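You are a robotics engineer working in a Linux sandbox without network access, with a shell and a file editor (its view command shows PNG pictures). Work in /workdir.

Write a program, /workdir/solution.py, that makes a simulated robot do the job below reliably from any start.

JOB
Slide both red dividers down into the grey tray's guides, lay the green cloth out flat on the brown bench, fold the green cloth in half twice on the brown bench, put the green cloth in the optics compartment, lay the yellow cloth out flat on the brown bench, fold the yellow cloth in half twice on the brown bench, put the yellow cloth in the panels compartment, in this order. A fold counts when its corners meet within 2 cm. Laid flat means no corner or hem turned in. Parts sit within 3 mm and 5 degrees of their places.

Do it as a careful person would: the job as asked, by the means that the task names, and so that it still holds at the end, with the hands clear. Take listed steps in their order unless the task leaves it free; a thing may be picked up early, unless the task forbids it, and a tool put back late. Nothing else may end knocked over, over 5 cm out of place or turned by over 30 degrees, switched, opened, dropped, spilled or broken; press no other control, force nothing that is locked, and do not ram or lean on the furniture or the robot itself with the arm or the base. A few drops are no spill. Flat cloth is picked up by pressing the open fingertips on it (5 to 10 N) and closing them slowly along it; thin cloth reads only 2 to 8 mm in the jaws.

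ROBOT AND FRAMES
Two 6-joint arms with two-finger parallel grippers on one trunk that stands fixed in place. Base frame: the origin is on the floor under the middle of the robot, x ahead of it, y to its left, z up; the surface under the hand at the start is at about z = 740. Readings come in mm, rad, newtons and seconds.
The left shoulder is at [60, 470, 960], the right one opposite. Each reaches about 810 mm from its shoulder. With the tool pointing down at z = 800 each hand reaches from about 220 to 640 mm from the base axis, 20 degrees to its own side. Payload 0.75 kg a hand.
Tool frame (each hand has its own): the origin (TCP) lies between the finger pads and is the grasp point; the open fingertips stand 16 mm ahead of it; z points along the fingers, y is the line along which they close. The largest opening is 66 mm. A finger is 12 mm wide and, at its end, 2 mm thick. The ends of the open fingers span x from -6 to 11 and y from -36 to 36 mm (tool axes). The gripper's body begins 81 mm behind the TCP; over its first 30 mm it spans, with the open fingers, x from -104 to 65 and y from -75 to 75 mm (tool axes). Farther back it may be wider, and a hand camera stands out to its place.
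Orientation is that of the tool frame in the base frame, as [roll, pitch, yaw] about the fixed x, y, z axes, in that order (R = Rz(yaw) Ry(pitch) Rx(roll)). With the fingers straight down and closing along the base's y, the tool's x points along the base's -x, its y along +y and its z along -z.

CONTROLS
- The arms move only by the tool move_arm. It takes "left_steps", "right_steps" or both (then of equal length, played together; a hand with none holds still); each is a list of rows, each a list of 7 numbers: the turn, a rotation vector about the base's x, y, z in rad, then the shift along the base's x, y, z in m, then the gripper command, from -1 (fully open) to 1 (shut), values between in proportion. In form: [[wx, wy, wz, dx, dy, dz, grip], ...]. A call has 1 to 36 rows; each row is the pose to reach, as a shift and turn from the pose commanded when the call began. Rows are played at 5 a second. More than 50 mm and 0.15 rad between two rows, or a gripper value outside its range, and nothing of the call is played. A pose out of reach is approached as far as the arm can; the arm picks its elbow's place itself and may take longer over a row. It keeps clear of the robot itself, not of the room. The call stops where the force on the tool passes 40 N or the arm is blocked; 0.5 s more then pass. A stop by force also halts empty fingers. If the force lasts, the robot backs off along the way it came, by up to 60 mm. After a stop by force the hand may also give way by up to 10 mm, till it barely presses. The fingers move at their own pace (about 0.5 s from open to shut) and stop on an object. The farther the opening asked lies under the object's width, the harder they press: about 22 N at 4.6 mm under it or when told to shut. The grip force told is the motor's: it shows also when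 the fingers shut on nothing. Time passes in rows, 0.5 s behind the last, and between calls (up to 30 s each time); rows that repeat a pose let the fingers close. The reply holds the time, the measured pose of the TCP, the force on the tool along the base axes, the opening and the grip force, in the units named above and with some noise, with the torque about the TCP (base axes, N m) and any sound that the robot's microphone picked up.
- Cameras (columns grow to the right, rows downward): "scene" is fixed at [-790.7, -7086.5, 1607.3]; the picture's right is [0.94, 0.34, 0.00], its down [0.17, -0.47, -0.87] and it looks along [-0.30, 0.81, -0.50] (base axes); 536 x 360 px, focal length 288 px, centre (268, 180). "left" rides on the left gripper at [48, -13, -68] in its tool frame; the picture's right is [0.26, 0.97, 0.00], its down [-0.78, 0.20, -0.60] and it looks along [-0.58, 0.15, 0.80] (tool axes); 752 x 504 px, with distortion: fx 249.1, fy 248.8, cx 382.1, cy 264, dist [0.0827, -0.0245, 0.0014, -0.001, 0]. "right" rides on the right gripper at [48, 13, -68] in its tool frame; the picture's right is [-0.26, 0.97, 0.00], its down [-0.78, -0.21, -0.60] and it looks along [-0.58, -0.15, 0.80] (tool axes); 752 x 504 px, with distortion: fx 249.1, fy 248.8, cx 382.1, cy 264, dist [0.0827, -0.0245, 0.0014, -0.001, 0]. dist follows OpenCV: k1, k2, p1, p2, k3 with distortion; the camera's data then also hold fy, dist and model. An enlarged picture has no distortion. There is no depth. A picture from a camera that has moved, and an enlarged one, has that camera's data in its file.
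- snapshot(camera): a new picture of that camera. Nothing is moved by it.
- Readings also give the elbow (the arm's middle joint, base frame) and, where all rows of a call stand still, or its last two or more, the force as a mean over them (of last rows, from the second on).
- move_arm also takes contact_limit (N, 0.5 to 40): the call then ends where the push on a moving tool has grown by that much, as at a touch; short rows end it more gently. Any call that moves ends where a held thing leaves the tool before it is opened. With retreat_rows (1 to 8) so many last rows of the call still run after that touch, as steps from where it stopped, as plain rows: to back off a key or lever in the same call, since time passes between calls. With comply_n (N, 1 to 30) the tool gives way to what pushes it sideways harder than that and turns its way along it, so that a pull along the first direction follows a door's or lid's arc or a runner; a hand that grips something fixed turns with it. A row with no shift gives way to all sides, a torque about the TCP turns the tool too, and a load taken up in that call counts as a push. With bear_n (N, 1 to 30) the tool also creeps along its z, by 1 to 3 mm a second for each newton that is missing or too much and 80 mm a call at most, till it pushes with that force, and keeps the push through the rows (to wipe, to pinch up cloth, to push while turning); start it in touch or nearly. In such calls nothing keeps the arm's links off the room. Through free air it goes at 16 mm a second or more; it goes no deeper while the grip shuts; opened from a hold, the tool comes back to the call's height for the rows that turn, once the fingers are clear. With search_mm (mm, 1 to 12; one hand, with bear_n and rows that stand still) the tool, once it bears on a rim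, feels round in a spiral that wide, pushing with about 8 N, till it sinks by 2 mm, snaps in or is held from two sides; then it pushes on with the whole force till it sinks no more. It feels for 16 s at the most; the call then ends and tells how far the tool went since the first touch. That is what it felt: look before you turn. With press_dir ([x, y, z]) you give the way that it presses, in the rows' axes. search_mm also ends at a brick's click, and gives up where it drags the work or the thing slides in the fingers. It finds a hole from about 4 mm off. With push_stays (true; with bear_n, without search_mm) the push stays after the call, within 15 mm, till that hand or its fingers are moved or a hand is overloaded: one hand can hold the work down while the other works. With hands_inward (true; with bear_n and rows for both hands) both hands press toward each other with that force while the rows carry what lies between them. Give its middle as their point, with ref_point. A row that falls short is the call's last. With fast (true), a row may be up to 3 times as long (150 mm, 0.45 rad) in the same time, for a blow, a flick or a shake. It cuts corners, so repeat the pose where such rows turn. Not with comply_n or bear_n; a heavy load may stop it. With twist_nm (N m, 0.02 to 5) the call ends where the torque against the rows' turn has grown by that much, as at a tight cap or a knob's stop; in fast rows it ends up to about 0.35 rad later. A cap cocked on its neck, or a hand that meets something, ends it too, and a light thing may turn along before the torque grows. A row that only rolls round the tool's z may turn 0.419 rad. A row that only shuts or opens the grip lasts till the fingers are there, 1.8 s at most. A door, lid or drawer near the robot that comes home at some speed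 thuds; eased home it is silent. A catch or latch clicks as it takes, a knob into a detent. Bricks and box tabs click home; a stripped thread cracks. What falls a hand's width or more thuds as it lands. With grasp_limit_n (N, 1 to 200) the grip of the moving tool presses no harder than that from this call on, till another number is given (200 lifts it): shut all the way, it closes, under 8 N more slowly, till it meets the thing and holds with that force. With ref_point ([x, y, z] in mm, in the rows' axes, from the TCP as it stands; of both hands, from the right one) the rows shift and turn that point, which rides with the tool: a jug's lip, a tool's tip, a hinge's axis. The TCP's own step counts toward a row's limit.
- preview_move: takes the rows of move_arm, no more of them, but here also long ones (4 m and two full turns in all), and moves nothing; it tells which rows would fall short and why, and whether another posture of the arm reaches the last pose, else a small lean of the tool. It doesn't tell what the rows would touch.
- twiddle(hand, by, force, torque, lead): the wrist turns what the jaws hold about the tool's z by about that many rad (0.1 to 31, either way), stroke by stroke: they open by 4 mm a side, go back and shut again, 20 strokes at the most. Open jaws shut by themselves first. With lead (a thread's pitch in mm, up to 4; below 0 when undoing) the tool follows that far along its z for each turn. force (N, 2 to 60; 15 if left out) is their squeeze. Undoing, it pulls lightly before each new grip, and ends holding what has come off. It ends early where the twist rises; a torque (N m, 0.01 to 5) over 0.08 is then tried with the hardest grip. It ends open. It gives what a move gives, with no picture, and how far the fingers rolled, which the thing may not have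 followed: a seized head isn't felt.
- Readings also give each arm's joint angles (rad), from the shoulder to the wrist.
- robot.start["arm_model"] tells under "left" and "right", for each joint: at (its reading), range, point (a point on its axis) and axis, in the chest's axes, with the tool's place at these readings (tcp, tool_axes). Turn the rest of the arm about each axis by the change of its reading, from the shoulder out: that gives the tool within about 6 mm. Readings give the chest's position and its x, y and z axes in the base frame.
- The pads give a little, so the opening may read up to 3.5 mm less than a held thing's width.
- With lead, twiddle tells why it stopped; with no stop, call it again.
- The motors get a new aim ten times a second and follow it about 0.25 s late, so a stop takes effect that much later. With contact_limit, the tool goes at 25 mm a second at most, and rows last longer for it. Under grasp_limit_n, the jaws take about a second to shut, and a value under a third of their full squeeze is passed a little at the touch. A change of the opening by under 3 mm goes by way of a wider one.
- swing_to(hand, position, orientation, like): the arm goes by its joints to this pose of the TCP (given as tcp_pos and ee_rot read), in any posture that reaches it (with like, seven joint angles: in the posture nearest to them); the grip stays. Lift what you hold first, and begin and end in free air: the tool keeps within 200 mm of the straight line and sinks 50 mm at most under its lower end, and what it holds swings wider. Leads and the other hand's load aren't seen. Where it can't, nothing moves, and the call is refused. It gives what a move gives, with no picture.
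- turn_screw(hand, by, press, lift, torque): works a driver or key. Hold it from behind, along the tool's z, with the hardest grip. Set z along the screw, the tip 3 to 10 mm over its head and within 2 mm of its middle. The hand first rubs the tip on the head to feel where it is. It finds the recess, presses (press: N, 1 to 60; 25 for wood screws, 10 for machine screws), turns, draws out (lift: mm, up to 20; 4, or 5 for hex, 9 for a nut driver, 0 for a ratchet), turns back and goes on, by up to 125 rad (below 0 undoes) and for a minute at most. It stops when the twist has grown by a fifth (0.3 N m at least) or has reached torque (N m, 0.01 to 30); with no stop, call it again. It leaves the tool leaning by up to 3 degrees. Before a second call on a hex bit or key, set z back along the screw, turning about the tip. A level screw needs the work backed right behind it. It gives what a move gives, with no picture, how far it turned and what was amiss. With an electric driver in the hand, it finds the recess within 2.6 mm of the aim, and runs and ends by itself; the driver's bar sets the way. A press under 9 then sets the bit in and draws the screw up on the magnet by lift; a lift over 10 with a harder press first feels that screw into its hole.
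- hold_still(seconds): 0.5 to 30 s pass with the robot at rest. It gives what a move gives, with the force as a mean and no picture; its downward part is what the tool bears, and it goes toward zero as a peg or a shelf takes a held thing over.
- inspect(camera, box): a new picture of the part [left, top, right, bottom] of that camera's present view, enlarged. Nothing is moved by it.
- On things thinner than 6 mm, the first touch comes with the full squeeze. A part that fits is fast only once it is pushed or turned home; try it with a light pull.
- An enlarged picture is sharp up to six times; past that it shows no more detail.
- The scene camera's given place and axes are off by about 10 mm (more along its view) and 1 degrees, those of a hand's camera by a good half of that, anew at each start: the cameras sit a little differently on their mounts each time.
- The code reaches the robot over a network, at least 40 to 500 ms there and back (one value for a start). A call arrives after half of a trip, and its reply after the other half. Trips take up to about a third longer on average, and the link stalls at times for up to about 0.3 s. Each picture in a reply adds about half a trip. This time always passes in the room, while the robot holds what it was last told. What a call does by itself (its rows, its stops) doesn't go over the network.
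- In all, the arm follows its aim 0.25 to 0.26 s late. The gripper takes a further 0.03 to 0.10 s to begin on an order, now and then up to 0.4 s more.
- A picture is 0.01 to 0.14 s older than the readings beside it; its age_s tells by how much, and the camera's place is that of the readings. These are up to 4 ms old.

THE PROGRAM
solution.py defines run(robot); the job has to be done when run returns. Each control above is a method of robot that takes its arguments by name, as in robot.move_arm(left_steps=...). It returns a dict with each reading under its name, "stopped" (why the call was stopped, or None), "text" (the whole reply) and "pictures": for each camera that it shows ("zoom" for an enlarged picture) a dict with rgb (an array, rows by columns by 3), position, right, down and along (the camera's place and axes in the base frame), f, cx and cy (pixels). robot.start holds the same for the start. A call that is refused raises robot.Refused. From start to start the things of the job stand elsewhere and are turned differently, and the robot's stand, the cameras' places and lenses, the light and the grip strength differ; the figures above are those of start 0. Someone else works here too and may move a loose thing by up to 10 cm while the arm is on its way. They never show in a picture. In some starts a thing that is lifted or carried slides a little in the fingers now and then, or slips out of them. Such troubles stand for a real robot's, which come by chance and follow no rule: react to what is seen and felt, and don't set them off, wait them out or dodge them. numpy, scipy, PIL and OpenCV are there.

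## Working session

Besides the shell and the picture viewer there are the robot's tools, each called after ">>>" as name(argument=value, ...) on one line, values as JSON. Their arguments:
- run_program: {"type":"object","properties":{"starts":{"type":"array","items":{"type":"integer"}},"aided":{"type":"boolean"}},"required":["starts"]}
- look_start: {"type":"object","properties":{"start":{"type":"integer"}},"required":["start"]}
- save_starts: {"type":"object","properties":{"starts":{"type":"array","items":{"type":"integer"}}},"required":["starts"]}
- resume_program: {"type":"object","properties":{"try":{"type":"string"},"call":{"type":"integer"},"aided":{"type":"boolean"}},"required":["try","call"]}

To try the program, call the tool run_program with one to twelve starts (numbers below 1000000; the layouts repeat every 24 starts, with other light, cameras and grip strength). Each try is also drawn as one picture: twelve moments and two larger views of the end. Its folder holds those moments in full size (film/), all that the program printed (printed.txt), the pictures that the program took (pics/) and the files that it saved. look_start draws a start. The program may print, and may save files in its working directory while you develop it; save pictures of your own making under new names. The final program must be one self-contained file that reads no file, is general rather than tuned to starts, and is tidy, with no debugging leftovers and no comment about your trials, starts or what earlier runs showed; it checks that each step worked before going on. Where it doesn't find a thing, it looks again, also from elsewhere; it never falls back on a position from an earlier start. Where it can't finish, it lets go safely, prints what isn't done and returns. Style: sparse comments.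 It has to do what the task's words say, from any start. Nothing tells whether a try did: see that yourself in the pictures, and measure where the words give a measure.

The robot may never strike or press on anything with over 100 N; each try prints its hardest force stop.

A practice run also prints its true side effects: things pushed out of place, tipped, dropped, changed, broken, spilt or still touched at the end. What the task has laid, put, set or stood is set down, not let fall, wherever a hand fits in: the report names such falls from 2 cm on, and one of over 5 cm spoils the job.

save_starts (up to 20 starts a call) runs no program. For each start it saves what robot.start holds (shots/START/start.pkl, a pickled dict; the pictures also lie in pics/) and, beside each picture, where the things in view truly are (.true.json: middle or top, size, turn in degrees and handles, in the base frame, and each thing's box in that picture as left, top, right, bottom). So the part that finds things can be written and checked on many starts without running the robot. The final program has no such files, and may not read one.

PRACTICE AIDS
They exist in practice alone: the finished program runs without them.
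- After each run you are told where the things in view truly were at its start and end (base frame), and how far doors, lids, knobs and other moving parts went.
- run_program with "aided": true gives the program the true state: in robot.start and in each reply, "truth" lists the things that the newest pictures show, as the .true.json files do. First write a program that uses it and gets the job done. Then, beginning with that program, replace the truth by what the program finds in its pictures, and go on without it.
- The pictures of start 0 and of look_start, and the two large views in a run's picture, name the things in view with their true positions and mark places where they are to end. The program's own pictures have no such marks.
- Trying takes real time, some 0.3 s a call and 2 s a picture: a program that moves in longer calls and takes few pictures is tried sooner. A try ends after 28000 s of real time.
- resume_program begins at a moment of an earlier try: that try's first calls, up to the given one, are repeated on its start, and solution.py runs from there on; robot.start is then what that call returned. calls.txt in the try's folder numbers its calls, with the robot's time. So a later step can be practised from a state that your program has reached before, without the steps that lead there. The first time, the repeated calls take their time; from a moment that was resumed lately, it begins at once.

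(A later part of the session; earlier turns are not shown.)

```bash
cd /workdir; cat src/p0_base.py src/p1_arm.py
```

```text
"""Sets two dividers into a tray, then spreads, folds and stows two cloths.

Lengths are in mm and angles in rad. The arms' readings are corrected by a model that is
fitted, at each start, to the edges of the bench, the tray and the fingers in the pictures.
"""
from contextlib import suppress
from itertools import permutations, product

import cv2
import numpy as np
from scipy.ndimage import gaussian_filter1d, map_coordinates
from scipy.spatial.transform import Rotation

BENCH_Z = 740.0
TRAY_HALF = np.array([201.0, 94.0, 17.0])
TRAY_FLOOR = BENCH_Z + 4
SLOT_OFFSET = 20.7
COMPARTMENT_OFFSET = 112.0
COMPARTMENT_HALF = np.array([85.0, 90.0])
DIVIDER_HALF = np.array([89.5, 6.0, 22.0])
MAX_OPENING = 66.0
UP = np.array([0.0, 0.0, 1.0])
TOOL_DOWN = np.diag([-1.0, 1.0, -1.0])


class Failure(Exception):
    """A step that could not be completed."""


def vec(*values):
    return np.array(values, float)


def norm(v):
    return np.linalg.norm(v, axis=-1)


def unit(v):
    return v / np.maximum(norm(v), 1e-12)[..., None]


def wrap(angle, period=2 * np.pi):
    return (angle + period / 2) % period - period / 2


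def heading(v):
    return np.arctan2(v[..., 1], v[..., 0])


def direction(angle):
    return np.stack([np.cos(angle), np.sin(angle)], -1)


def across(v):
    return np.stack([-v[..., 1], v[..., 0]], -1)


def raised(xy, height=0.0):
    """The point at this height above the bench."""
    xy = np.asarray(xy, float)[..., :2]
    return np.concatenate([xy, np.full(xy.shape[:-1] + (1,), BENCH_Z + height)], -1)


def ring(xy, radius):
    return raised(xy[:2] + radius * direction(np.arange(8) * np.pi / 4))


def rot(w):
    return Rotation.from_rotvec(w).as_matrix()


def rot_z(angle):
    return rot(UP * angle)


def rotvec(R):
    return Rotation.from_matrix(R).as_rotvec()


def apply(R, v):
    return (R @ v[..., None])[..., 0]


def orthonormal(R):
    u, _, v = np.linalg.svd(R)
    return u @ v


def tool_rotation(yaw, lean=(0.0, 0.0)):
    """Fingers down and the camera facing yaw, then the fingertips swung by the vector lean."""
    return rot(vec(lean[1], -lean[0], 0)) @ rot_z(yaw) @ TOOL_DOWN


def yaw_and_lean(R):
    lean = unit(R[:2, 2]) * np.arccos(np.clip(-R[2, 2], -1, 1))
    return heading(-(rot(vec(-lean[1], lean[0], 0)) @ R)[:, 0]), lean


CORNER_SIGNS = np.array([[x, y, z] for x in (-1, 1) for y in (-1, 1) for z in (-1, 1)], float)


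class Box:
    def __init__(self, centre, R, half):
        self.centre, self.R, self.half = np.array(centre, float), R, np.array(half, float)

    def corners(self):
        return self.centre + (CORNER_SIGNS * self.half) @ self.R.T

    def local(self, points):
        return (points - self.centre) @ self.R

    def moved(self, shift, turn=(0.0, 0.0, 0.0)):
        return Box(self.centre + shift, rot(np.array(turn, float)) @ self.R, self.half)

    def clearance(self, xy):
        """Distance in the plan from the box's footprint, negative inside."""
        axes = unit(self.R[:2, 0])
        axes = np.stack([axes, across(axes)], 1)
        half = np.abs((self.corners() - self.centre)[:, :2] @ axes).max(0)
        d = np.abs((np.asarray(xy)[..., :2] - self.centre[:2]) @ axes) - half
        return norm(np.maximum(d, 0)) + np.minimum(d.max(-1), 0)

    def outline(self, eye):
        """Corner index pairs of the silhouette, ordered so that their planes face outward."""
        seen, corners, pairs = self.local(eye), self.corners(), []
        for i, signs in enumerate(CORNER_SIGNS):
            for axis in range(3):
                faces = np.delete(signs * seen > self.half, axis)
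                if signs[axis] < 0 and faces[0] != faces[1]:
                    j = i + (4 >> axis)
                    inward = np.cross(corners[i] - eye, corners[j] - eye) @ (self.centre - eye) > 0
                    pairs.append((j, i) if inward else (i, j))
        return np.array(pairs, int).reshape(-1, 2)


def robust_fit(residuals, x, spread, scale, prior=0.0, weight=1.0, steps=3):
    """Gauss-Newton with a Cauchy loss of width scale and a Gaussian prior of this spread."""
    x, spread = np.array(x, float), np.array(spread, float)
    for _ in range(steps):
        r = residuals(x)
        J = np.stack([(residuals(x + d) - r) / 1e-4 for d in np.diag(spread * 1e-4)], 1)
        w = weight / (scale ** 2 + r ** 2)
        H = J.T @ (J * w[:, None]) + np.eye(len(x))
        x -= spread * np.linalg.solve(H, J.T @ (w * r) + (x - prior) / spread)
    return x
JOINTS = [0, 1, 3, 4, 5, 6]
TIP = vec(3, 0, 16)
# Joint offsets, sag of four joints, shift and tilt of the shoulder, shift and turn of the camera.
ERROR_SPREAD = np.r_[0.03, 0.03, 0.03, 0.07, 0.05, 0.09, [0.006] * 4, 15, 10, 10, 0.015, 0.015,
                     1.0, 1.0, 1.5, [0.007] * 3]

# How far a joint trails its command by friction, sinks under the arm's weight, and gives to 1 N mm.
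DEAD_BAND = vec(4.3, 10, 7, 1, 2, 4) / 1000
SAG = vec(0, 7, 5.5, 0, 3, 0) / 1000
GIVE = 4e-6

# Spheres round a hand, from its fingertips: centre and radius.
HAND_SPHERES = np.array([[0, 0, -15, 25], [0, 25, -60, 33], [0, -25, -60, 33], [0, 50, -108, 30], [0, -50, -108, 30],
                         [-75, 0, -112, 35], [-85, 0, -150, 35], [42, 0, -92, 28], [0, 0, -115, 50], [0, 0, -170, 45],
                         [0, 0, -216, 45]], float)
# The robot keeps its hands ahead of its stand, up to this height.
STAND_FRONT, STAND_TOP = 168.0, 900.0


class Arm:
    """One arm's kinematics. Poses are those of the point between the fingertips' ends."""

    def __init__(self, name, start):
        model, chest = start["arm_model"][name], np.array(start["chest position"])
        self.name = name
        self.side = 1 if name == "left" else -1
        self.at = np.array(model["at"])[JOINTS]
        self.limits = np.array(model["range"])[JOINTS]
        self.axes = unit(np.array(model["axis"])[JOINTS])
        self.points = np.array(model["point"])[JOINTS] + chest
        self.tcp = np.array(model["tcp"]) + chest
        self.shoulder = self.points[1]
        upper = self.points[2] - self.shoulder
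        self.links = norm(np.diff([self.shoulder, self.points[2], self.points[4], self.tcp], axis=0))
        self.crank = np.arctan2(norm(upper[:2]), upper[2]) - self.at[1]
        self.errors = np.zeros(len(ERROR_SPREAD))
        self.read(start)
        self.lead, self.aimed = np.zeros(6), self.fine_q
        camera = start["pictures"][name]
        self.told_mount = (self.read_R.T @ (camera["position"] - self.read_p), self.read_R.T @ camera_axes(camera))
        self.mount = self.told_mount
        self.opening, self.push = MAX_OPENING, 0.0

    def read(self, reply):
        self.q = np.array(reply[self.name + "_joint angles"])[JOINTS]
        self.read_p = np.array(reply[self.name + "_tcp_pos"], float)
        self.read_R = Rotation.from_euler("xyz", reply[self.name + "_ee_rot"]).as_matrix()
        self.fine_q = self.joints(self.read_p, self.read_R)[0]
        self.width = reply[self.name + "_width"]
        self.force = np.array(reply[self.name + "_wrist_force"], float)

    def follow(self, picture):
        """Brings the pose up to date from the camera's place in a new picture."""
        self.read_R = camera_axes(picture) @ self.told_mount[1].T
        self.read_p = picture["position"] - self.read_R @ self.told_mount[0]
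        self.fine_q = self.joints(self.read_p, self.read_R)[0]

    def posture(self, q):
        """Joint axes, points on them, and the weight's torque about each."""
        R, t, axes, points = np.eye(3), np.zeros(3), [], []
        for axis, point, turn in zip(self.axes, self.points, rot(self.axes * (q - self.at)[:, None])):
            axes.append(R @ axis)
            points.append(R @ point + t)
            t, R = t + R @ (point - turn @ point), R @ turn
        axes, points = np.array(axes), np.array(points)
        masses = (points[[1, 2, 4]] + [points[2], points[4], R @ self.tcp + t]) / 2
        levers = np.array([(masses[first:] - points[j]).sum(0) for j, first in enumerate([0, 0, 1, 1, 2, 2])])
        return axes, points, (np.cross(levers, -UP) * axes).sum(1) / [300, 300, 300, 100, 100, 100]

    def true_camera(self, posture, p, R, errors):
        """The camera's true pose from its told one; takes stacks of poses as well."""
        axes, points, torque = posture
        offsets = errors[:6] + torque * np.r_[0, errors[6:10], 0]
        p, R = p + R @ errors[15:18], R @ rot(errors[18:21])
        for j in range(5, -1, -1):
            turn = rot(axes[..., j, :] * offsets[..., j, None])
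            p, R = points[..., j, :] + apply(turn, p - points[..., j, :]), turn @ R
        tilt = rot(np.r_[errors[13:15], 0])
        return self.shoulder + apply(tilt, p - self.shoulder) + errors[10:13], tilt @ R

    def true_pose(self, q, p, R):
        p, R = self.true_camera(self.posture(q), p + R @ self.told_mount[0], R @ self.told_mount[1], self.errors)
        R = R @ self.mount[1].T
        return p + R @ (TIP - self.mount[0]), R

    @property
    def pose(self):
        return self.true_pose(self.q, self.read_p, self.read_R)

    @property
    def tip(self):
        return self.pose[0]

    def joints(self, tcp, R):
        """Joint angles for a pose as read, and the reach left over."""
        upper, fore, hand = self.links
        w = tcp - hand * R[:, 2] - self.shoulder
        spare = upper + fore - norm(w)
        d = np.clip(norm(w), 50, upper + fore - 1e-3)
        line, swing = np.arctan2(norm(w[:2]), w[2]), heading(w)
        lift = line - np.arccos((upper ** 2 + d ** 2 - fore ** 2) / (2 * upper * d)) - self.crank
        slope = line + np.arccos((fore ** 2 + d ** 2 - upper ** 2) / (2 * fore * d))
        along = np.r_[np.sin(slope) * direction(swing), np.cos(slope)]
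        level = np.r_[across(direction(swing)), 0]
        hinge = unit(np.cross(along, R[:, 2]))
        roll = np.arctan2(np.cross(level, hinge) @ along, level @ hinge)
        spin = np.arctan2(np.cross(hinge, R[:, 1]) @ R[:, 2], hinge @ R[:, 1])
        pitch = np.arccos(np.clip(along @ R[:, 2], -1, 1))
        return vec(swing, lift, slope - lift, roll, pitch, spin) * [-self.side, 1, 1, -self.side, 1, -self.side], spare

    def reading_for(self, tip, R, rounds=2):
        """The pose to read when the fingertips truly are at this one."""
        read_p, read_R = tip - R @ TIP, R
        for _ in range(rounds):
            true_p, true_R = self.true_pose(self.joints(read_p, read_R)[0], read_p, read_R)
            turn = R @ true_R.T
            read_p, read_R = tip + turn @ (read_p - true_p), turn @ read_R
        return read_p, read_R

    def commands(self, rows):
        """The present command, then those under which the soft joints follow these poses and push down."""
        self.lead = np.clip(self.lead + self.aimed - self.fine_q, -DEAD_BAND, DEAD_BAND)
        self.aimed, aims = self.fine_q, []
        for p, R, _, push in [(self.read_p, self.read_R, self.opening, self.push)] + rows:
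            q = self.joints(p, R)[0]
            self.lead = np.clip(self.lead + 6 * (q - self.aimed), -DEAD_BAND, DEAD_BAND)
            self.aimed = q
            axes, points, torque = self.posture(q)
            levers = np.cross(axes, p + R @ TIP - points)[:, 2]
            turns = axes * (self.lead - SAG * torque - GIVE * push * levers)[:, None]
            aims.append((p + np.cross(turns, p - points).sum(0), rot(turns.sum(0)) @ R))
        return aims

    def arrived(self, origin, stopped):
        """A joint that has moved far trails by its dead band, wherever it came to rest."""
        slid = np.clip(np.abs(self.fine_q - origin) / (5 * DEAD_BAND), 0, 1)
        self.aimed = self.aimed + slid * (self.fine_q - self.aimed)
        if stopped:
            self.lead, self.aimed, self.push = np.zeros(6), self.fine_q, 0.0

    def ease(self, tip, R, exact=False):
        """How well a pose can be taken: below 0 it can't, from 1 on with room to spare."""
        q, spare = self.joints(*(self.reading_for(tip, R, 1) if exact else (tip - R @ TIP, R)))
        room = np.minimum(q - self.limits[:, 0], self.limits[:, 1] - q).min()
        return min((spare - (6 if exact else 14)) / 20, (room - 0.15) / 0.3, (q[4] - 0.25) / 0.3,
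                   (1.5 - abs(q[3])) / 0.5, stand_gap(tip, R) / 20)

    def within_reach(self, p, R):
        q, spare = self.joints(p, R)
        return spare > -2 and (q > self.limits[:, 0]).all() and (q < self.limits[:, 1]).all()

    def spheres(self, tip, R):
        """Spheres round the hand and the forearm."""
        elbow, wrist = self.posture(self.joints(tip - R @ TIP, R)[0])[1][[2, 4]]
        return np.vstack([hand_spheres(tip, R), np.c_[np.linspace(wrist, elbow, 6)[1:], np.full(5, 45)]])

    def bearing(self, point):
        return heading(point[:2] - self.shoulder[:2])

    def reaching(self, tip, yaw, max_lean=0.65, wanted=0.6, lean=(0.0, 0.0), outward=None):
        """The orientation nearest to the one asked in which the point is reached, or None."""
        outward = direction(self.bearing(tip)) if outward is None else outward
        best, found = 0.0, None
        for extra in sorted(np.arange(-0.3, max_lean + 0.01, 0.05), key=abs):
            total = np.array(lean) + extra * outward
            if norm(total) <= max_lean + 0.01:
                R = tool_rotation(yaw, total)
                ease = self.ease(tip, R)
                if ease >= wanted:
                    return R
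                if ease > best:
                    best, found = ease, R
        return found

    def between(self, start, end, share):
        """Poses on the way, turning so that the wrist doesn't pass its limit."""
        states = []
        for p, R in (start, end):
            yaw, lean = yaw_and_lean(R)
            bearing = self.bearing(p - R[:, 2] * self.links[2])
            states.append(np.r_[p, bearing + wrap(yaw - bearing), lean])
        return [(s[:3], tool_rotation(s[3], s[4:])) for s in states[0] + np.outer(share, states[1] - states[0])]


def camera_axes(picture):
    return orthonormal(np.stack([picture["right"], picture["down"], picture["along"]], 1))


def grip_value(opening):
    return float(np.clip(1 - 2 * opening / MAX_OPENING, -1, 1))


def hand_spheres(tip, R):
    return np.c_[tip + HAND_SPHERES[:, :3] @ R.T, HAND_SPHERES[:, 3]]


def spheres_gap(a, b):
    return (norm(a[:, None, :3] - b[:, :3]) - a[:, 3, None] - b[:, 3]).min()


def hands_gap(pose, other):
    return spheres_gap(hand_spheres(*pose[:2]), hand_spheres(*other[:2]))


def stand_gap(tip, R):
    x, _, z, radius = hand_spheres(tip, R)[:-1].T
    return (np.maximum(x - STAND_FRONT, z - STAND_TOP) - radius).min()


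class Motion:
    """Moves the hands, in true coordinates."""

    def __init__(self, robot):
        self.robot = robot
        self.left, self.right = self.arms = [Arm(name, robot.start) for name in ("left", "right")]
        self.stopped = None

    def other(self, arm):
        return self.left if arm is self.right else self.right

    def note(self, reply):
        self.stopped = reply["stopped"]
        for arm in self.arms:
            arm.read(reply)
        trace_reply(self, reply)  #dbg

    def play(self, tracks, **options):
        """Plays, for each arm, rows of (position, orientation, opening, push) in its readings' terms.

        Cloth that shifts in the fingers can end a call as if it had left them; the rows then go on.
        """
        for _ in range(5):
            if self.send(tracks, **options) or "left the tool" not in self.stopped:
                break
            done = np.argmin(np.sum([[norm(row[0] - arm.read_p) + abs(row[2] - arm.width) for row in track]
                                     for arm, track in tracks.items()], 0))
            tracks = {arm: track[done:] for arm, track in tracks.items()}
        return not self.stopped

    def send(self, tracks, **options):
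        origins = {arm: arm.fine_q for arm in tracks}
        aims = {arm: arm.commands(track) for arm, track in tracks.items()}
        for first in range(0, max(map(len, tracks.values())), 36):
            steps = {}
            for arm, track in tracks.items():
                (p0, R0), *poses = aims[arm][first:first + 37]
                openings = [row[2] for row in track[first:first + 36]]
                steps[arm.name + "_steps"] = [[*map(float, np.r_[rotvec(R @ R0.T), (p - p0) / 1000]), grip_value(w)]
                                              for (p, R), w in zip(poses, openings)]
                arm.opening, arm.push = track[first:first + 36][-1][2:]
            trace_call(steps, options)  #dbg
            reply = self.robot.move_arm(**steps, **options)
            self.note(reply)
            if "out of reach" in reply["text"] and any(norm(arm.read_p - track[:first + 36][-1][0]) > 20
                                                       for arm, track in tracks.items()):
                self.stopped = self.stopped or "fell short"
            if self.stopped:
                break
        for arm in tracks:
            arm.arrived(origins[arm], self.stopped)
        return not self.stopped

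    def move(self, paths, step=35.0, turn=0.125, rest=0, push=0.0, **options):
        """Takes each arm along its waypoints (tip, R) or (tip, R, opening), all in time; rests with a push."""
        legs = max(map(len, paths.values()))
        last = {arm: (*arm.pose, arm.opening) for arm in paths}
        tracks = {arm: [] for arm in paths}
        least_gap = min(8, hands_gap(self.left.pose, self.right.pose) - 2)
        for leg in range(legs):
            goals = {arm: (*path[min(leg, len(path) - 1)], last[arm][2])[:3] for arm, path in paths.items()}
            count = 1
            while True:
                rows, need, ways = {}, 0.0, {arm: [arm.pose] * count for arm in self.arms}
                share = np.arange(1, count + 1) / count
                for arm, goal in goals.items():
                    ways[arm] = arm.between(last[arm][:2], goal[:2], share)
                    poses = [arm.reading_for(*pose) for pose in ways[arm]]
                    rows[arm] = [(*pose, last[arm][2] + s * (goal[2] - last[arm][2]), 0.0) for pose, s in zip(poses, share)]
                    chain = (tracks[arm][-1:] or [(arm.read_p, arm.read_R)]) + poses
                    for a, b in zip(chain, chain[1:]):
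                        need = max(need, norm(b[0] - a[0]) / step, norm(rotvec(b[1] @ a[1].T)) / turn)
                if need <= 1.03:
                    break
                if count > 150:
                    raise Failure(f"no smooth way for the {' and '.join(arm.name for arm in paths)} arm")
                count = max(count + 1, min(int(count * need), 4 * count + 8))
            if min(map(hands_gap, *ways.values())) < least_gap:
                raise Failure("the hands would meet")
            for arm in paths:
                if not all(arm.within_reach(*row[:2]) for row in rows[arm][min(2, count - 1):]):
                    raise Failure(f"the way is out of the {arm.name} arm's reach")
                tracks[arm] += rows[arm]
            last = goals
        return self.play({arm: track + [(*track[-1][:3], push)] * rest for arm, track in tracks.items()}, **options)

    def settle(self, goals, within=1.5, tries=3):
        """Corrects what the soft joints leave of the way to these poses; height counts less."""
        for _ in range(tries):
            off = {arm: [goal] for arm, goal in goals.items() if norm((goal[0] - arm.tip) * [1, 1, 0.5]) > within}
            if not off or not self.move(off, rest=1):
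                break

    def set_opening(self, openings, rows=1, **options):
        return self.play({arm: [(arm.read_p, arm.read_R, w, arm.push) for w in np.linspace(arm.opening, goal, rows + 1)[1:]]
                          for arm, goal in openings.items()}, **options)

    def wait(self, seconds):
        self.note(self.robot.hold_still(seconds=seconds))
```

```bash
cd /workdir; cat src/pa_fold.py
```

```text
MOST_STEPS, MOST_MISSES = 120, 8
# How far the hands take the cloth from its edge, and how far the doubled end then stands out of the hand.
RIDGE_INSET, END_DEPTH, PACK_INSET, END_OVERHANG = 14.0, 26.0, 15.0, 21.0
STRIP_REACH = 550.0
# The doubled end's way down onto the other one: distance left, height, and the fingers' backward lean.
END_WAY = [(125, 108, 0.35), (80, 104, 0.5), (45, 84, 0.7), (18, 55, 0.7), (4, 30, 0.7), (0, 15, 0.7)]


def is_folded(sheet, folds, slack):
    """Whether the silhouette is that of the cloth folded once or twice, and the top layer reaches its open corners."""
    if abs(sheet.cover * 2 ** folds - 1) > 0.16:
        return False
    corners, sides, gaps = sheet.measures()
    excess = sides - CLOTH_SIDE / np.tile([2, folds], 2)
    most_excess, most_gaps = (([5.5, 12.5, 5.5, 12.5], [20, 13.5, 13.5, 20]), (11.5, [19, 13.5, 19, 19]))[folds - 1]
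    flaws = np.r_[excess - most_excess, -excess - 17, gaps - most_gaps, abs(sides[1] - sides[3]) - 17,
                  np.ptp(norm(corners[:2] - corners[2:])) - 11 - 2 * folds, overshoot(sheet.outline, corners) - 12]
    trace("RES folded?", folds, I(excess), I(gaps), 'worst', flaws.argmax(), flaws.max(), 'recess', [I(sheet.recess(i)) for i in range(1, 4 - folds)], pairs_of(sheet.colour) if folds == 1 else layers_of(sheet.colour))  #dbg
    return flaws.max() < slack and max(map(sheet.recess, range(1, 4 - folds))) < 7 + 4.5 * folds + slack / 2


class ClothWork(Spreader):
    """Spreads, folds and stows one cloth."""

    def run(self, compartment):
        """Goes on by what each look shows; a fold that fails is begun again from the flat cloth."""
        folds = 0
        for _ in range(MOST_STEPS):
            trace_step()  #dbg
            try:
                sheet = self.look((230, 190, 130)[folds])
                hopeful = self.missed < 2
                if hopeful and folds == 2 and is_folded(sheet, 2, self.leeway):
                    trace("RES F2", spread_of(self.colour))  #dbg
                    if self.cell.scene.tray.clearance(sheet.centre) > -40:
                        self.stow(sheet, compartment)
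                    if self.lies_stowed(compartment):
                        if self.leeway:
                            print(f"Not done: a corner of the {self.colour} cloth stays turned in.")
                        return
                    folds = 0
                elif hopeful and folds and is_folded(sheet, 1, self.leeway):
                    trace("RES F1")  #dbg
                    folds = 2
                    self.second_fold(sheet)
                elif hopeful and self.lies_flat(sheet):
                    trace("RES flat", flat_of(self.colour))  #dbg
                    folds, self.best, self.touches = 1, 0.0, []
                    self.tucks *= sheet.measures()[2].max() > 11
                    self.first_fold(sheet)
                else:
                    if folds: trace("RES undone", folds, spread_of(self.colour))  #dbg
                    folds = 0
                    self.spread(sheet)
                self.missed = 0
            except Failure as failure:
                trace_failure(failure)  #dbg
                self.missed += 1
                self.put_down()
                if self.missed >= MOST_MISSES:
                    raise
        raise Failure(f"the {self.colour} cloth doesn't stay folded")

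    def first_fold(self, sheet):
        """Lifts the cloth by the middles of its side hems, so that it hangs doubled, and draws it over the bench's edge."""
        cell, hands, (left, right) = self.cell, self.hands, self.cell.arms
        far_left, near_left, near_right, far_right = quadrangle(sheet.outline)
        along = unit(far_left + near_left - far_right - near_right)
        skew = (far_left + far_right - near_left - near_right) @ along / 8
        ends = {left: (far_left + near_left) / 2 + skew * across(along), right: (far_right + near_right) / 2 - skew * across(along)}
        trace("skew", skew)  #dbg
        hands.take({arm: Grip(end - arm.side * RIDGE_INSET * along, across(along), 35, 3.5, facing=-arm.side * along)
                    for arm, end in ends.items()}, sheet, push=10, widenings=[0])
        trace_cloth(self, "took")  #dbg
        yaws = {arm: -arm.side * np.pi / 2 for arm in cell.arms}
        middle, span, turn = (left.tip + right.tip) / 2, norm(left.tip - right.tip), wrap(heading(along) - np.pi / 2)
        hands.move_pair([hands.pair_poses(raised(middle, 60), span, {arm: yaws[arm] + turn for arm in yaws}, turn),
                         hands.pair_poses(raised(middle, 135), span, yaws)], step=16, rest=2)
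        trace_cloth(self, "hanging")  #dbg
        hands.check_hold(cell.arms)
        x = max(self.edge + 22, 275) + CLOTH_SIDE / 4
        y = left.shoulder[1] - np.sqrt(STRIP_REACH ** 2 - (x - 27 - left.shoulder[0]) ** 2) + CLOTH_SIDE / 2 - 9
        way = [(self.edge - 20, 135, -0.4), (self.edge - 15, 75, -0.5), (self.edge + 40, 45, -0.5), (self.edge + 85, 25, -0.35),
               (x + 30, 15, -0.4), (x + 50, 10, -0.4)]
        hands.move_pair(hands.pair_way(way, y, yaws), step=16, rest=1)
        trace_cloth(self, "laid")  #dbg
        self.check_laid()
        self.where, self.marks = vec(x, (left.tip[1] + right.tip[1]) / 2), [(arm.tip[:2], 0.0) for arm in cell.arms]
        hands.release(cell.arms, vec(1, 0), 22, rise=0)

    def second_fold(self, sheet):
        """Lifts the doubled cloth's right end, drawing the rest after it, and lays it on the left end."""
        cell, hands, (arm, watcher) = self.cell, self.hands, self.cell.arms
        far_left, near_left, near_right, far_right = quadrangle(sheet.outline)
        end, other_end = (near + 52 * unit(far - near) for near, far in ((near_right, far_right), (near_left, far_left)))
        outward = unit(end - other_end)
        end = sheet.outline[norm(sheet.outline - end).argmin()]
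        hands.take({arm: scoop(end, outward, END_DEPTH, steps=(4.5, 1.8))}, sheet)
        trace_cloth(self, "took")  #dbg
        start, (yaw, lean), shift = arm.tip[:2], yaw_and_lean(arm.pose[1]), 155 * outward
        cell.move({arm: [hands.held_pose(arm, raised(start + far * outward, height), yaw, lean, 0.3)
                         for far, height in ((10, 50), (115, 70), (115, 115))],
                   watcher: [cell.viewpoint(watcher, raised(other_end + shift), height=330, back=330)]}, step=12, rest=1)
        trace_cloth(self, "drawn")  #dbg
        hands.check_hold([arm])
        view = cell.snap(watcher, ring(other_end + shift, 120))
        trace_image('hang', view.rgb[..., ::-1])  #dbg
        moved, misfit = sheet.motion_seen([view], other_end, 90, [10, 20, 0.1], shift)
        if misfit > 4:
            raise Failure("the lower half has moved")
        self.where = moved((far_left + near_left) / 2 + outward * CLOTH_SIDE / 4)
        self.marks = [(moved(far_left + outward * CLOTH_SIDE / 2), 0.0)]
        goal, way = moved(other_end + END_OVERHANG * outward), moved(other_end) - moved(other_end + outward)
        yaw += wrap(heading(way) - heading(-outward))
        path = [hands.held_pose(arm, raised(goal - far * way, height), yaw, -lean * way, 0.3) for far, height, lean in END_WAY]
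        cell.move({arm: path}, step=14, rest=1)
        cell.settle({arm: path[-1]}, within=2, tries=1)
        trace_cloth(self, "turned")  #dbg
        hands.release([arm], way, 25, 3)

    def stow(self, sheet, compartment):
        """Takes the folded cloth by its closed corner and draws it low over the tray's rim into the compartment."""
        cell, hands, arm = self.cell, self.hands, self.cell.right
        cell.look_into_tray()
        goal, axes = compartments(cell.scene.tray)[compartment], cell.scene.tray.R[:2, :2]
        _, open_corner, _, corner = quadrangle(sheet.outline)
        outward, diagonal = unit(corner - open_corner), heading(axes @ (np.sign(np.diag(axes)) * [1, -1]))
        hands.take({arm: Grip(corner - PACK_INSET * outward, across(outward), 42, 6)}, sheet)
        trace_cloth(self, "took")  #dbg
        # On the way to the far compartment the dividers hold one side of the cloth back, so that it trails askew.
        way, askew = direction(diagonal - 0.05 * compartment), direction(diagonal - 0.22 * compartment)
        yaw = yaw_and_lean(arm.pose[1])[0] + wrap(heading(way) - heading(outward))
        end = goal + askew * (CLOTH_SIDE / 4 * np.sqrt(2) - PACK_INSET)
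        path = [(arm.tip[:2] + 30 * outward, 30, 0)] + [(end - far * way, height, lean) for far, height, lean in (
            (250, 55, 0), (170, 60, 0), (75, 55, 0), (35, 32, 0.15), (0, 15, 0.25))]
        cell.move({arm: [hands.held_pose(arm, raised(xy, height), yaw, lean * way) for xy, height, lean in path]}, step=10, rest=1)
        trace_cloth(self, "laid")  #dbg
        self.where, self.marks = goal, [(end, 0.0)]
        hands.release([arm], way, 6, rise=0, opening=20)

    def lies_stowed(self, compartment):
        cell = self.cell
        goal = compartments(cell.scene.tray)[compartment]
        cell.park(cell.left)
        sheet = Sheet([cell.look_at_compartment(goal)], self.colour, cell.scene.tray, goal, reach=200, cell=1, height=7)
        trace_sheet(self, sheet)  #dbg
        trace("RES stow", spread_of(self.colour), I(sheet.centre - goal))  #dbg
        inside = np.abs((sheet.outline - goal) @ cell.scene.tray.R[:2, :2]) < COMPARTMENT_HALF + 14
        trace("RES stowed?", inside.all(), sheet.cover * 4, I(sheet.measures()[2]), I(sheet.recess(1)), layers_of(self.colour))  #dbg
        return inside.all() and abs(4 * sheet.cover - 1) < 0.2 and max(sheet.measures()[2][1], sheet.recess(1) - 6) < 18 + self.leeway
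```

```bash
cd /workdir; cat src/p8_hands.py
```

```text
PINCH_PUSH, SMOOTH_PUSH = 7.0, 5.0
SCOOP_GAP = 8.0
MOST_TILT = 0.3
LIFTED_X = 385.0
CORNER_INSET = 13
HEM_DEPTH = 24.0


class Grip:
    """A way to take cloth: the open fingers stand either side of xy, along the line jaw.

    In a scoop the finger that jaw points to stands a step lower, on the bare bench, and pushes the
    edge, with all its layers, against the other one. Fingers that both stand on cloth take its top layer.
    """

    def __init__(self, xy, jaw, opening, strictness=1.0, steps=(0.0, 0.0), facing=(0.0, 0.0), trust=0.0):
        self.xy, self.jaw, self.opening, self.strictness, self.steps = xy, jaw, opening, strictness, steps
        self.facing, self.trust, self.scoops = facing, trust, any(steps)


def scoop(edge, outward, depth, facing=(0.0, 0.0), steps=(1.0, 0.0)):
    return Grip(edge - outward * (depth - SCOOP_GAP) / 2, outward, depth + SCOOP_GAP, 3.5, steps, facing, 1.0)


def tilt_turn(outward, step, opening):
    """The turn that sets the outer finger this step lower."""
    return rot(min(step / max(opening, 1), MOST_TILT) * np.cross(UP, outward))


def hem_grips(sheet, first, last):
    """Scoops at both ends of the hem between these indices of the outline, the hands facing each other."""
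    along, grips = unit(sheet.outline[last] - sheet.outline[first]), []
    for index, way in ((first, 1), (last, -1)):
        edge, outward = sheet.edge(index + way * CORNER_INSET)[0], sheet.edge(index + way * 24)[1]
        grips.append(scoop(edge, unit(outward - across(along)), HEM_DEPTH, way * along))
    return grips


def tip_grip(tip):
    return Grip(tip.xy - 15 * tip.outward, across(tip.outward), 38, trust=tip.trust)


def top_grip(tip):
    return Grip(tip.xy - 38 * tip.outward, across(tip.outward), 44, 0.5, trust=tip.trust)


class Hands:
    """The ways of taking, carrying and laying down cloth."""

    def __init__(self, cell):
        self.cell = cell

    def grip_poses(self, arm, grip):
        """Costs and poses with the jaws level, as near to the grip's line as the reach allows."""
        tip, facing, options = raised(grip.xy), heading(across(grip.jaw)), []
        for yaw in facing + np.arange(24) * np.pi / 12:
            for lean in (0, 0.15, -0.15, 0.3, -0.3, 0.45, -0.45, 0.6, -0.6):
                cost = grip.strictness * abs(wrap(yaw - facing, np.pi)) + 1.5 * abs(abs(lean) - 0.3 * (not grip.scoops)) \
                    + 0.15 * abs(wrap(yaw - arm.bearing(tip)))
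                R = tool_rotation(yaw, lean * direction(yaw))
                if cost < 3.6 and direction(yaw) @ grip.facing >= 0 and min(arm.ease(tip, R), arm.ease(tip + 30 * UP, R)) > 0.25 \
                        and self.can_stand(tip, R, grip.opening):
                    options.append((cost, tip, R))
        return sorted(options, key=lambda option: option[0])

    def can_stand(self, tip, R, opening):
        """Whether both fingers are on the bench or in the tray, with nothing of the hand on the tray's rim."""
        scene = self.cell.scene
        fingers = tip + np.array([[x, side * (opening / 2 + y), z] for side in (1, -1)
                                  for x, y, z in ((5, 2, 0), (-5, 2, 0), (-20, 17, -38), (13, 17, -38))]) @ R.T
        gaps = scene.tray.clearance(fingers)
        return (gaps.min() > 4 or gaps.max() < -8) and scene.bench.clearance(fingers[[0, 1, 4, 5]]).max() < 2 \
            and self.tray_gap(tip, R) > 2

    def tray_gap(self, tip, R):
        """How far the gripper's body keeps off the tray and its dividers."""
        body = tip + np.array([[x, y, -97] for x in (-104, -20, 65) for y in (-70, -35, 0, 35, 70)]) @ R.T
        return np.maximum(self.cell.scene.tray.clearance(body), body[:, 2] - TRAY_FLOOR - 2 * DIVIDER_HALF[2]).min()

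    def plan(self, grips):
        """The cost of the best poses for these grips that keep the arms apart, and the poses; or None."""
        cell = self.cell
        left, right = ([(cost, (tip, R), arm.spheres(tip, R)) for cost, tip, R in
                        (self.grip_poses(arm, grips[arm])[:40] if arm in grips else [(0, *cell.rest_pose(arm))])]
                       for arm in cell.arms)
        for a, b in sorted(((a, b) for a in left for b in right), key=lambda pair: pair[0][0] + pair[1][0]):
            if spheres_gap(a[2], b[2]) > 25:
                return a[0] + b[0], {arm: pose for arm, pose in zip(cell.arms, (a[1], b[1])) if arm in grips}
        return None

    def take(self, grips, sheet=None, floor=0.0, push=PINCH_PUSH, widenings=(0, 5, 12)):
        """Takes the cloth with these grips; a hand that misses tries again, wider.

        Given the sheet, a close look first makes sure that it still lies as it did.
        """
        cell, plan = self.cell, self.plan(grips)
        if not plan:
            raise Failure("the cloth is out of reach")
        idle = {arm: cell.rest_pose(arm) for arm in cell.arms}
        for wider in widenings:
            poses, openings, outwards = {}, {}, {}
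            for arm, (tip, R) in plan[1].items():
                if not wider or not self.holds(arm):
                    outward = outwards[arm] = grips[arm].scoops * np.sign(R[:2, 1] @ grips[arm].jaw) * R[:, 1]
                    openings[arm] = min(grips[arm].opening + wider, MAX_OPENING)
                    poses[arm] = tip + floor * UP - outward * wider / 2, tilt_turn(outward, grips[arm].steps[0], openings[arm]) @ R
            if poses:
                cell.go(idle | {arm: (tip + 30 * UP, R, openings[arm]) for arm, (tip, R) in poses.items()}, height=90, rest=1)
                if sheet:
                    poses = {arm: (tip + self.shift(sheet, arm, tip), R) for arm, (tip, R) in poses.items()}
                self.pinch(poses, outwards, {arm: grips[arm].steps for arm in poses}, push)
            idle = {}
        trace_miss(self, grips)  #dbg
        self.check_hold(grips)

    def shift(self, sheet, arm, tip):
        moved, misfit = sheet.motion_seen([self.cell.snap(arm)], tip[:2], 40, [4, 4, 0.02])
        shift = moved(tip[:2]) - tip[:2]
        if 4 < misfit < np.inf or norm(shift) > 16:
            raise Failure("the cloth has moved")
        return np.r_[shift, 0]

    def pinch(self, poses, outwards, steps, push):
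        """Presses the open fingertips down, closes them, in a scoop toward the inner one, and lifts a little."""
        cell, above = self.cell, {arm: (tip + 12 * UP, R) for arm, (tip, R) in poses.items()}
        cell.move({arm: [pose] for arm, pose in above.items()}, step=14, rest=1)
        cell.settle(above, within=1.3, tries=2)
        cell.move({arm: [(tip + (2 + 5 * norm(R[:2, 2])) * UP, R)] for arm, (tip, R) in poses.items()},
                  step=5, rest=2, push=push)
        slides, tracks = {arm: -outwards[arm] * arm.opening / 2 for arm in poses}, {arm: [] for arm in poses}
        rows = max(int(arm.opening / (2.7 if any(steps[arm]) else 5)) for arm in poses)
        for arm in poses:
            level = tilt_turn(outwards[arm], outwards[arm] @ arm.pose[1][:, 1] * -arm.pose[1][2, 1], 1).T @ arm.read_R
            for share in np.minimum(np.arange(1, rows + 3) / rows, 1):
                R = tilt_turn(outwards[arm], np.interp(share, [0, 1], steps[arm]), max((1 - share) * arm.opening, 12)) @ level
                tracks[arm].append((arm.read_p + share * slides[arm] + (arm.read_R - R) @ TIP, R, (1 - share) * arm.opening, push))
        cell.play(tracks)
        trace("closed", [((arm.tip - poses[arm][0] - slides[arm]).round(1).tolist(), arm.width) for arm in poses])  #dbg
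        cell.move({arm: [(tip + 1.2 * slides[arm] + 20 * UP, R)] for arm, (tip, R) in poses.items()}, step=7, rest=1)
        trace("took", [(arm.name[0], arm.width, int(np.degrees(yaw_and_lean(R)[0])), round(float(norm(yaw_and_lean(R)[1])), 2)) for arm, (tip, R) in poses.items()])  #dbg

    @staticmethod
    def holds(arm):
        return arm.opening == 0 and arm.width > 0.5

    def check_hold(self, arms):
        for arm in arms:
            if not self.holds(arm):
                raise Failure(f"the {arm.name} hand doesn't hold the cloth")

    @staticmethod
    def held_pose(arm, tip, yaw, lean=(0.0, 0.0), wanted=0.6):
        lean = min(lean[0], (tip[0] - STAND_FRONT - 94) / 100), lean[1]
        R = arm.reaching(tip, yaw, max_lean=0.95, lean=lean, wanted=wanted)
        if R is None:
            raise Failure(f"the cloth is out of the {arm.name} hand's reach")
        return tip, R

    def release(self, arms, outward, sweep=20.0, rise=10.0, opening=50.0):
        """Opens a little toward the held edge, wipes it over, and opens wide on the way up."""
        paths, outward = {}, np.r_[outward, 0]
        for arm in arms:
            tip, R = arm.pose
            paths[arm] = [(*self.held_pose(arm, tip + far * outward + up * UP, *yaw_and_lean(R), wanted=0.3), width) for far, up, width in
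                          ((9, 2, 20), (9 + sweep, 3 + rise, 20), (9 + sweep, 40, 20), (9 + sweep, 75, opening))]
        self.cell.move({arm: path[:1] for arm, path in paths.items()}, step=3.5, rest=1)
        self.cell.move({arm: path[1:] for arm, path in paths.items()}, step=9)

    def touch(self, poses):
        """Comes down on these poses and presses lightly."""
        cell = self.cell
        cell.go({arm: cell.rest_pose(arm) for arm in cell.arms}
                | {arm: (tip + 45 * UP, R, 0) for arm, (tip, R) in poses.items()}, height=90)
        cell.move({arm: [(tip + 14 * UP, R)] for arm, (tip, R) in poses.items()}, step=14, rest=1)
        cell.move({arm: [(tip + (3 + 5 * norm(R[:2, 2])) * UP, R)] for arm, (tip, R) in poses.items()}, step=5, rest=2, push=SMOOTH_PUSH)

    def slide(self, strokes):
        """Presses closed fingertips on the cloth's top layer and slides them: a point and a shift for each arm."""
        cell = self.cell
        plan = self.plan({arm: Grip(xy, unit(shift), 0, 0.5) for arm, (xy, shift) in strokes.items()})
        if not plan:
            return
        self.touch(plan[1])
        goals = {arm: arm.tip[:2] + shift for arm, (_, shift) in strokes.items()}
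        for _ in range(3):
            missing = {arm: np.r_[goal - arm.tip[:2], 0] for arm, goal in goals.items()}
            most = max(map(norm, missing.values()))
            trace("slide", [I(m[:2]) for m in missing.values()])  #dbg
            if most > 2:
                cell.play({arm: [(arm.read_p + share * missing[arm], arm.read_R, 0, SMOOTH_PUSH)
                                 for share in [*np.linspace(0, 1, int(most / 2.5) + 2)[1:], 1]] for arm in goals})
        cell.move({arm: [(arm.tip + 40 * UP, R)] for arm, (_, R) in plan[1].items()}, step=12)

    def smooth(self, corners, reach):
        """Holds the cloth down with one finger while the other one strokes a corner (point, way out) flat."""
        cell = self.cell
        plan = corners and self.plan({arm: Grip(xy - (reach - 4) * outward, outward, reach, 2.5, (1.0, 0.0))
                                      for arm, (xy, outward) in corners.items()})
        if not plan:
            return
        ways = {arm: np.sign(R[:2, 1] @ corners[arm][1]) * R[:, 1] for arm, (_, R) in plan[1].items()}
        poses = {arm: (tip, tilt_turn(ways[arm], -2.5, reach) @ R) for arm, (tip, R) in plan[1].items()}
        self.touch(poses)
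        openings = np.minimum(np.arange(5, reach + 12, 5), reach)
        cell.play({arm: [(arm.read_p + (ways[arm] / 2 + 0.03 * UP) * w, arm.read_R, w, SMOOTH_PUSH) for w in openings] for arm in poses})
        cell.move({arm: [(arm.tip + 40 * UP, R)] for arm, (tip, R) in poses.items()}, step=12)

    def pair_poses(self, middle, span, yaws, turn=0.0, lean=(0.0, 0.0)):
        """Both hands this far apart, the left one at left when turn is 0, their fingers leaning inward."""
        way = across(direction(turn))
        for inward in np.interp(span, [140, 230], [0.5, 0.2]) + np.arange(5) * 0.1:
            poses = {arm: self.held_pose(arm, middle + np.r_[way, 0] * arm.side * span / 2, yaws[arm],
                                         np.array(lean) - way * arm.side * inward) for arm in self.cell.arms}
            if hands_gap(*poses.values()) > 22:
                break
        return poses

    def move_pair(self, steps, **options):
        self.cell.move({arm: [poses[arm] for poses in steps] for arm in self.cell.arms}, **options)

    def lift_pair(self, middle):
        """Carries what both hands hold to hang across the robot's front; gives the hands' yaws there."""
        left, right = arms = self.cell.arms
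        start, span = (left.tip + right.tip) / 2, norm(left.tip - right.tip)
        turn = wrap(heading(left.tip - right.tip) - np.pi / 2)
        now = {arm: arm.bearing(arm.tip) + wrap(yaw_and_lean(arm.pose[1])[0] - arm.bearing(arm.tip)) for arm in arms}
        rise = {arm: self.held_pose(arm, raised(arm.tip, 70), *yaw_and_lean(arm.pose[1])) for arm in arms}
        for kept in (1, 0.6, 0.3, 0):
            yaws = {arm: arm.side * np.clip(arm.side * kept * (now[arm] - turn), -2.4, 0.9) for arm in arms}
            with suppress(Failure):
                steps = [self.pair_poses(start + (middle - start) * vec(share, share, high), span,
                                         {arm: now[arm] + share * (yaws[arm] - now[arm]) for arm in arms}, turn * (1 - share))
                         for share, high in ((0.15, 0.6), (0.45, 0.9), (0.75, 1), (1, 1))]
                self.move_pair([rise] + steps, step=26)
                trace("lifted", kept, np.degrees([turn, *yaws.values()]).round(), span, left.width, right.width)  #dbg
                return yaws
        raise Failure("the hands can't lift the cloth together")

    def pair_way(self, way, y, yaws):
        """Poses along (x, height, forward lean), with the hands turned to the front or moved off the tray if they must be."""
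        span = norm(self.cell.left.tip - self.cell.right.tip)
        for aside, share in product((0, 25, 50, 75), (1, 0.6, 0.3, 0)):
            with suppress(Failure):
                steps = [self.pair_poses(raised((x, y + aside), height), span, {arm: share * yaws[arm] for arm in yaws}, lean=(lean, 0))
                         for x, height, lean in way]
                if min(min(hands_gap(*poses.values()), self.tray_gap(*poses[self.cell.right]) + 4) for poses in steps) > 10:
                    trace("pair_way", aside, share)  #dbg
                    return steps
        raise Failure("the hands can't lay the cloth together")

    def fling(self, y, near, yaws):
        """Swings the hanging cloth forward and brings it down toward the robot, trailing."""
        steps = self.pair_way([(LIFTED_X, 300, 0.4), (505, 300, 0.45), (628, 300, 0.5), (628, 300, 0.5), (540, 217, 0.5),
                               (451, 133, 0.5), (near + 70, 50, 0.4), (near + 22, 16, 0.15), (near, 10, 0)], y, yaws)
        self.move_pair(steps[:1], rest=2)
        self.move_pair(steps[1:-2], step=140, turn=0.4, fast=True)
        self.move_pair(steps[-2:], step=18, rest=1)

    def drape(self, y, edge, far, yaws):
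        """Lets the cloth down in front of the bench and draws it up over the edge, so that it trails flat."""
        steps = self.pair_way([(edge - 28, 300, -0.4), (edge - 20, 165, -0.5), (edge + 45, 85, -0.5), (edge + 130, 38, -0.35),
                               (far - 30, 16, -0.1), (far, 11, 0)], y, yaws)
        self.move_pair(steps, step=26, rest=1)

    def stretch(self, most):
        """Draws the hands apart step by step till the cloth holds them back."""
        left, right = arms = self.cell.arms
        way, span = unit(left.tip - right.tip), norm(left.tip - right.tip)
        if span > most - 12:
            return
        for _ in range(14):
            self.cell.move({arm: [(arm.tip + arm.side * 9 * way, arm.pose[1])] for arm in arms}, step=5)
            before, span = span, norm(left.tip - right.tip)
            if span - before < 9 or span > most - 9 or not all(map(self.holds, arms)):
                break
        self.cell.move({arm: [(arm.tip - arm.side * (18 - span + before) / 2 * way, arm.pose[1])] for arm in arms})
        trace("stretch", span, norm(left.tip - right.tip), left.width, right.width)  #dbg
```

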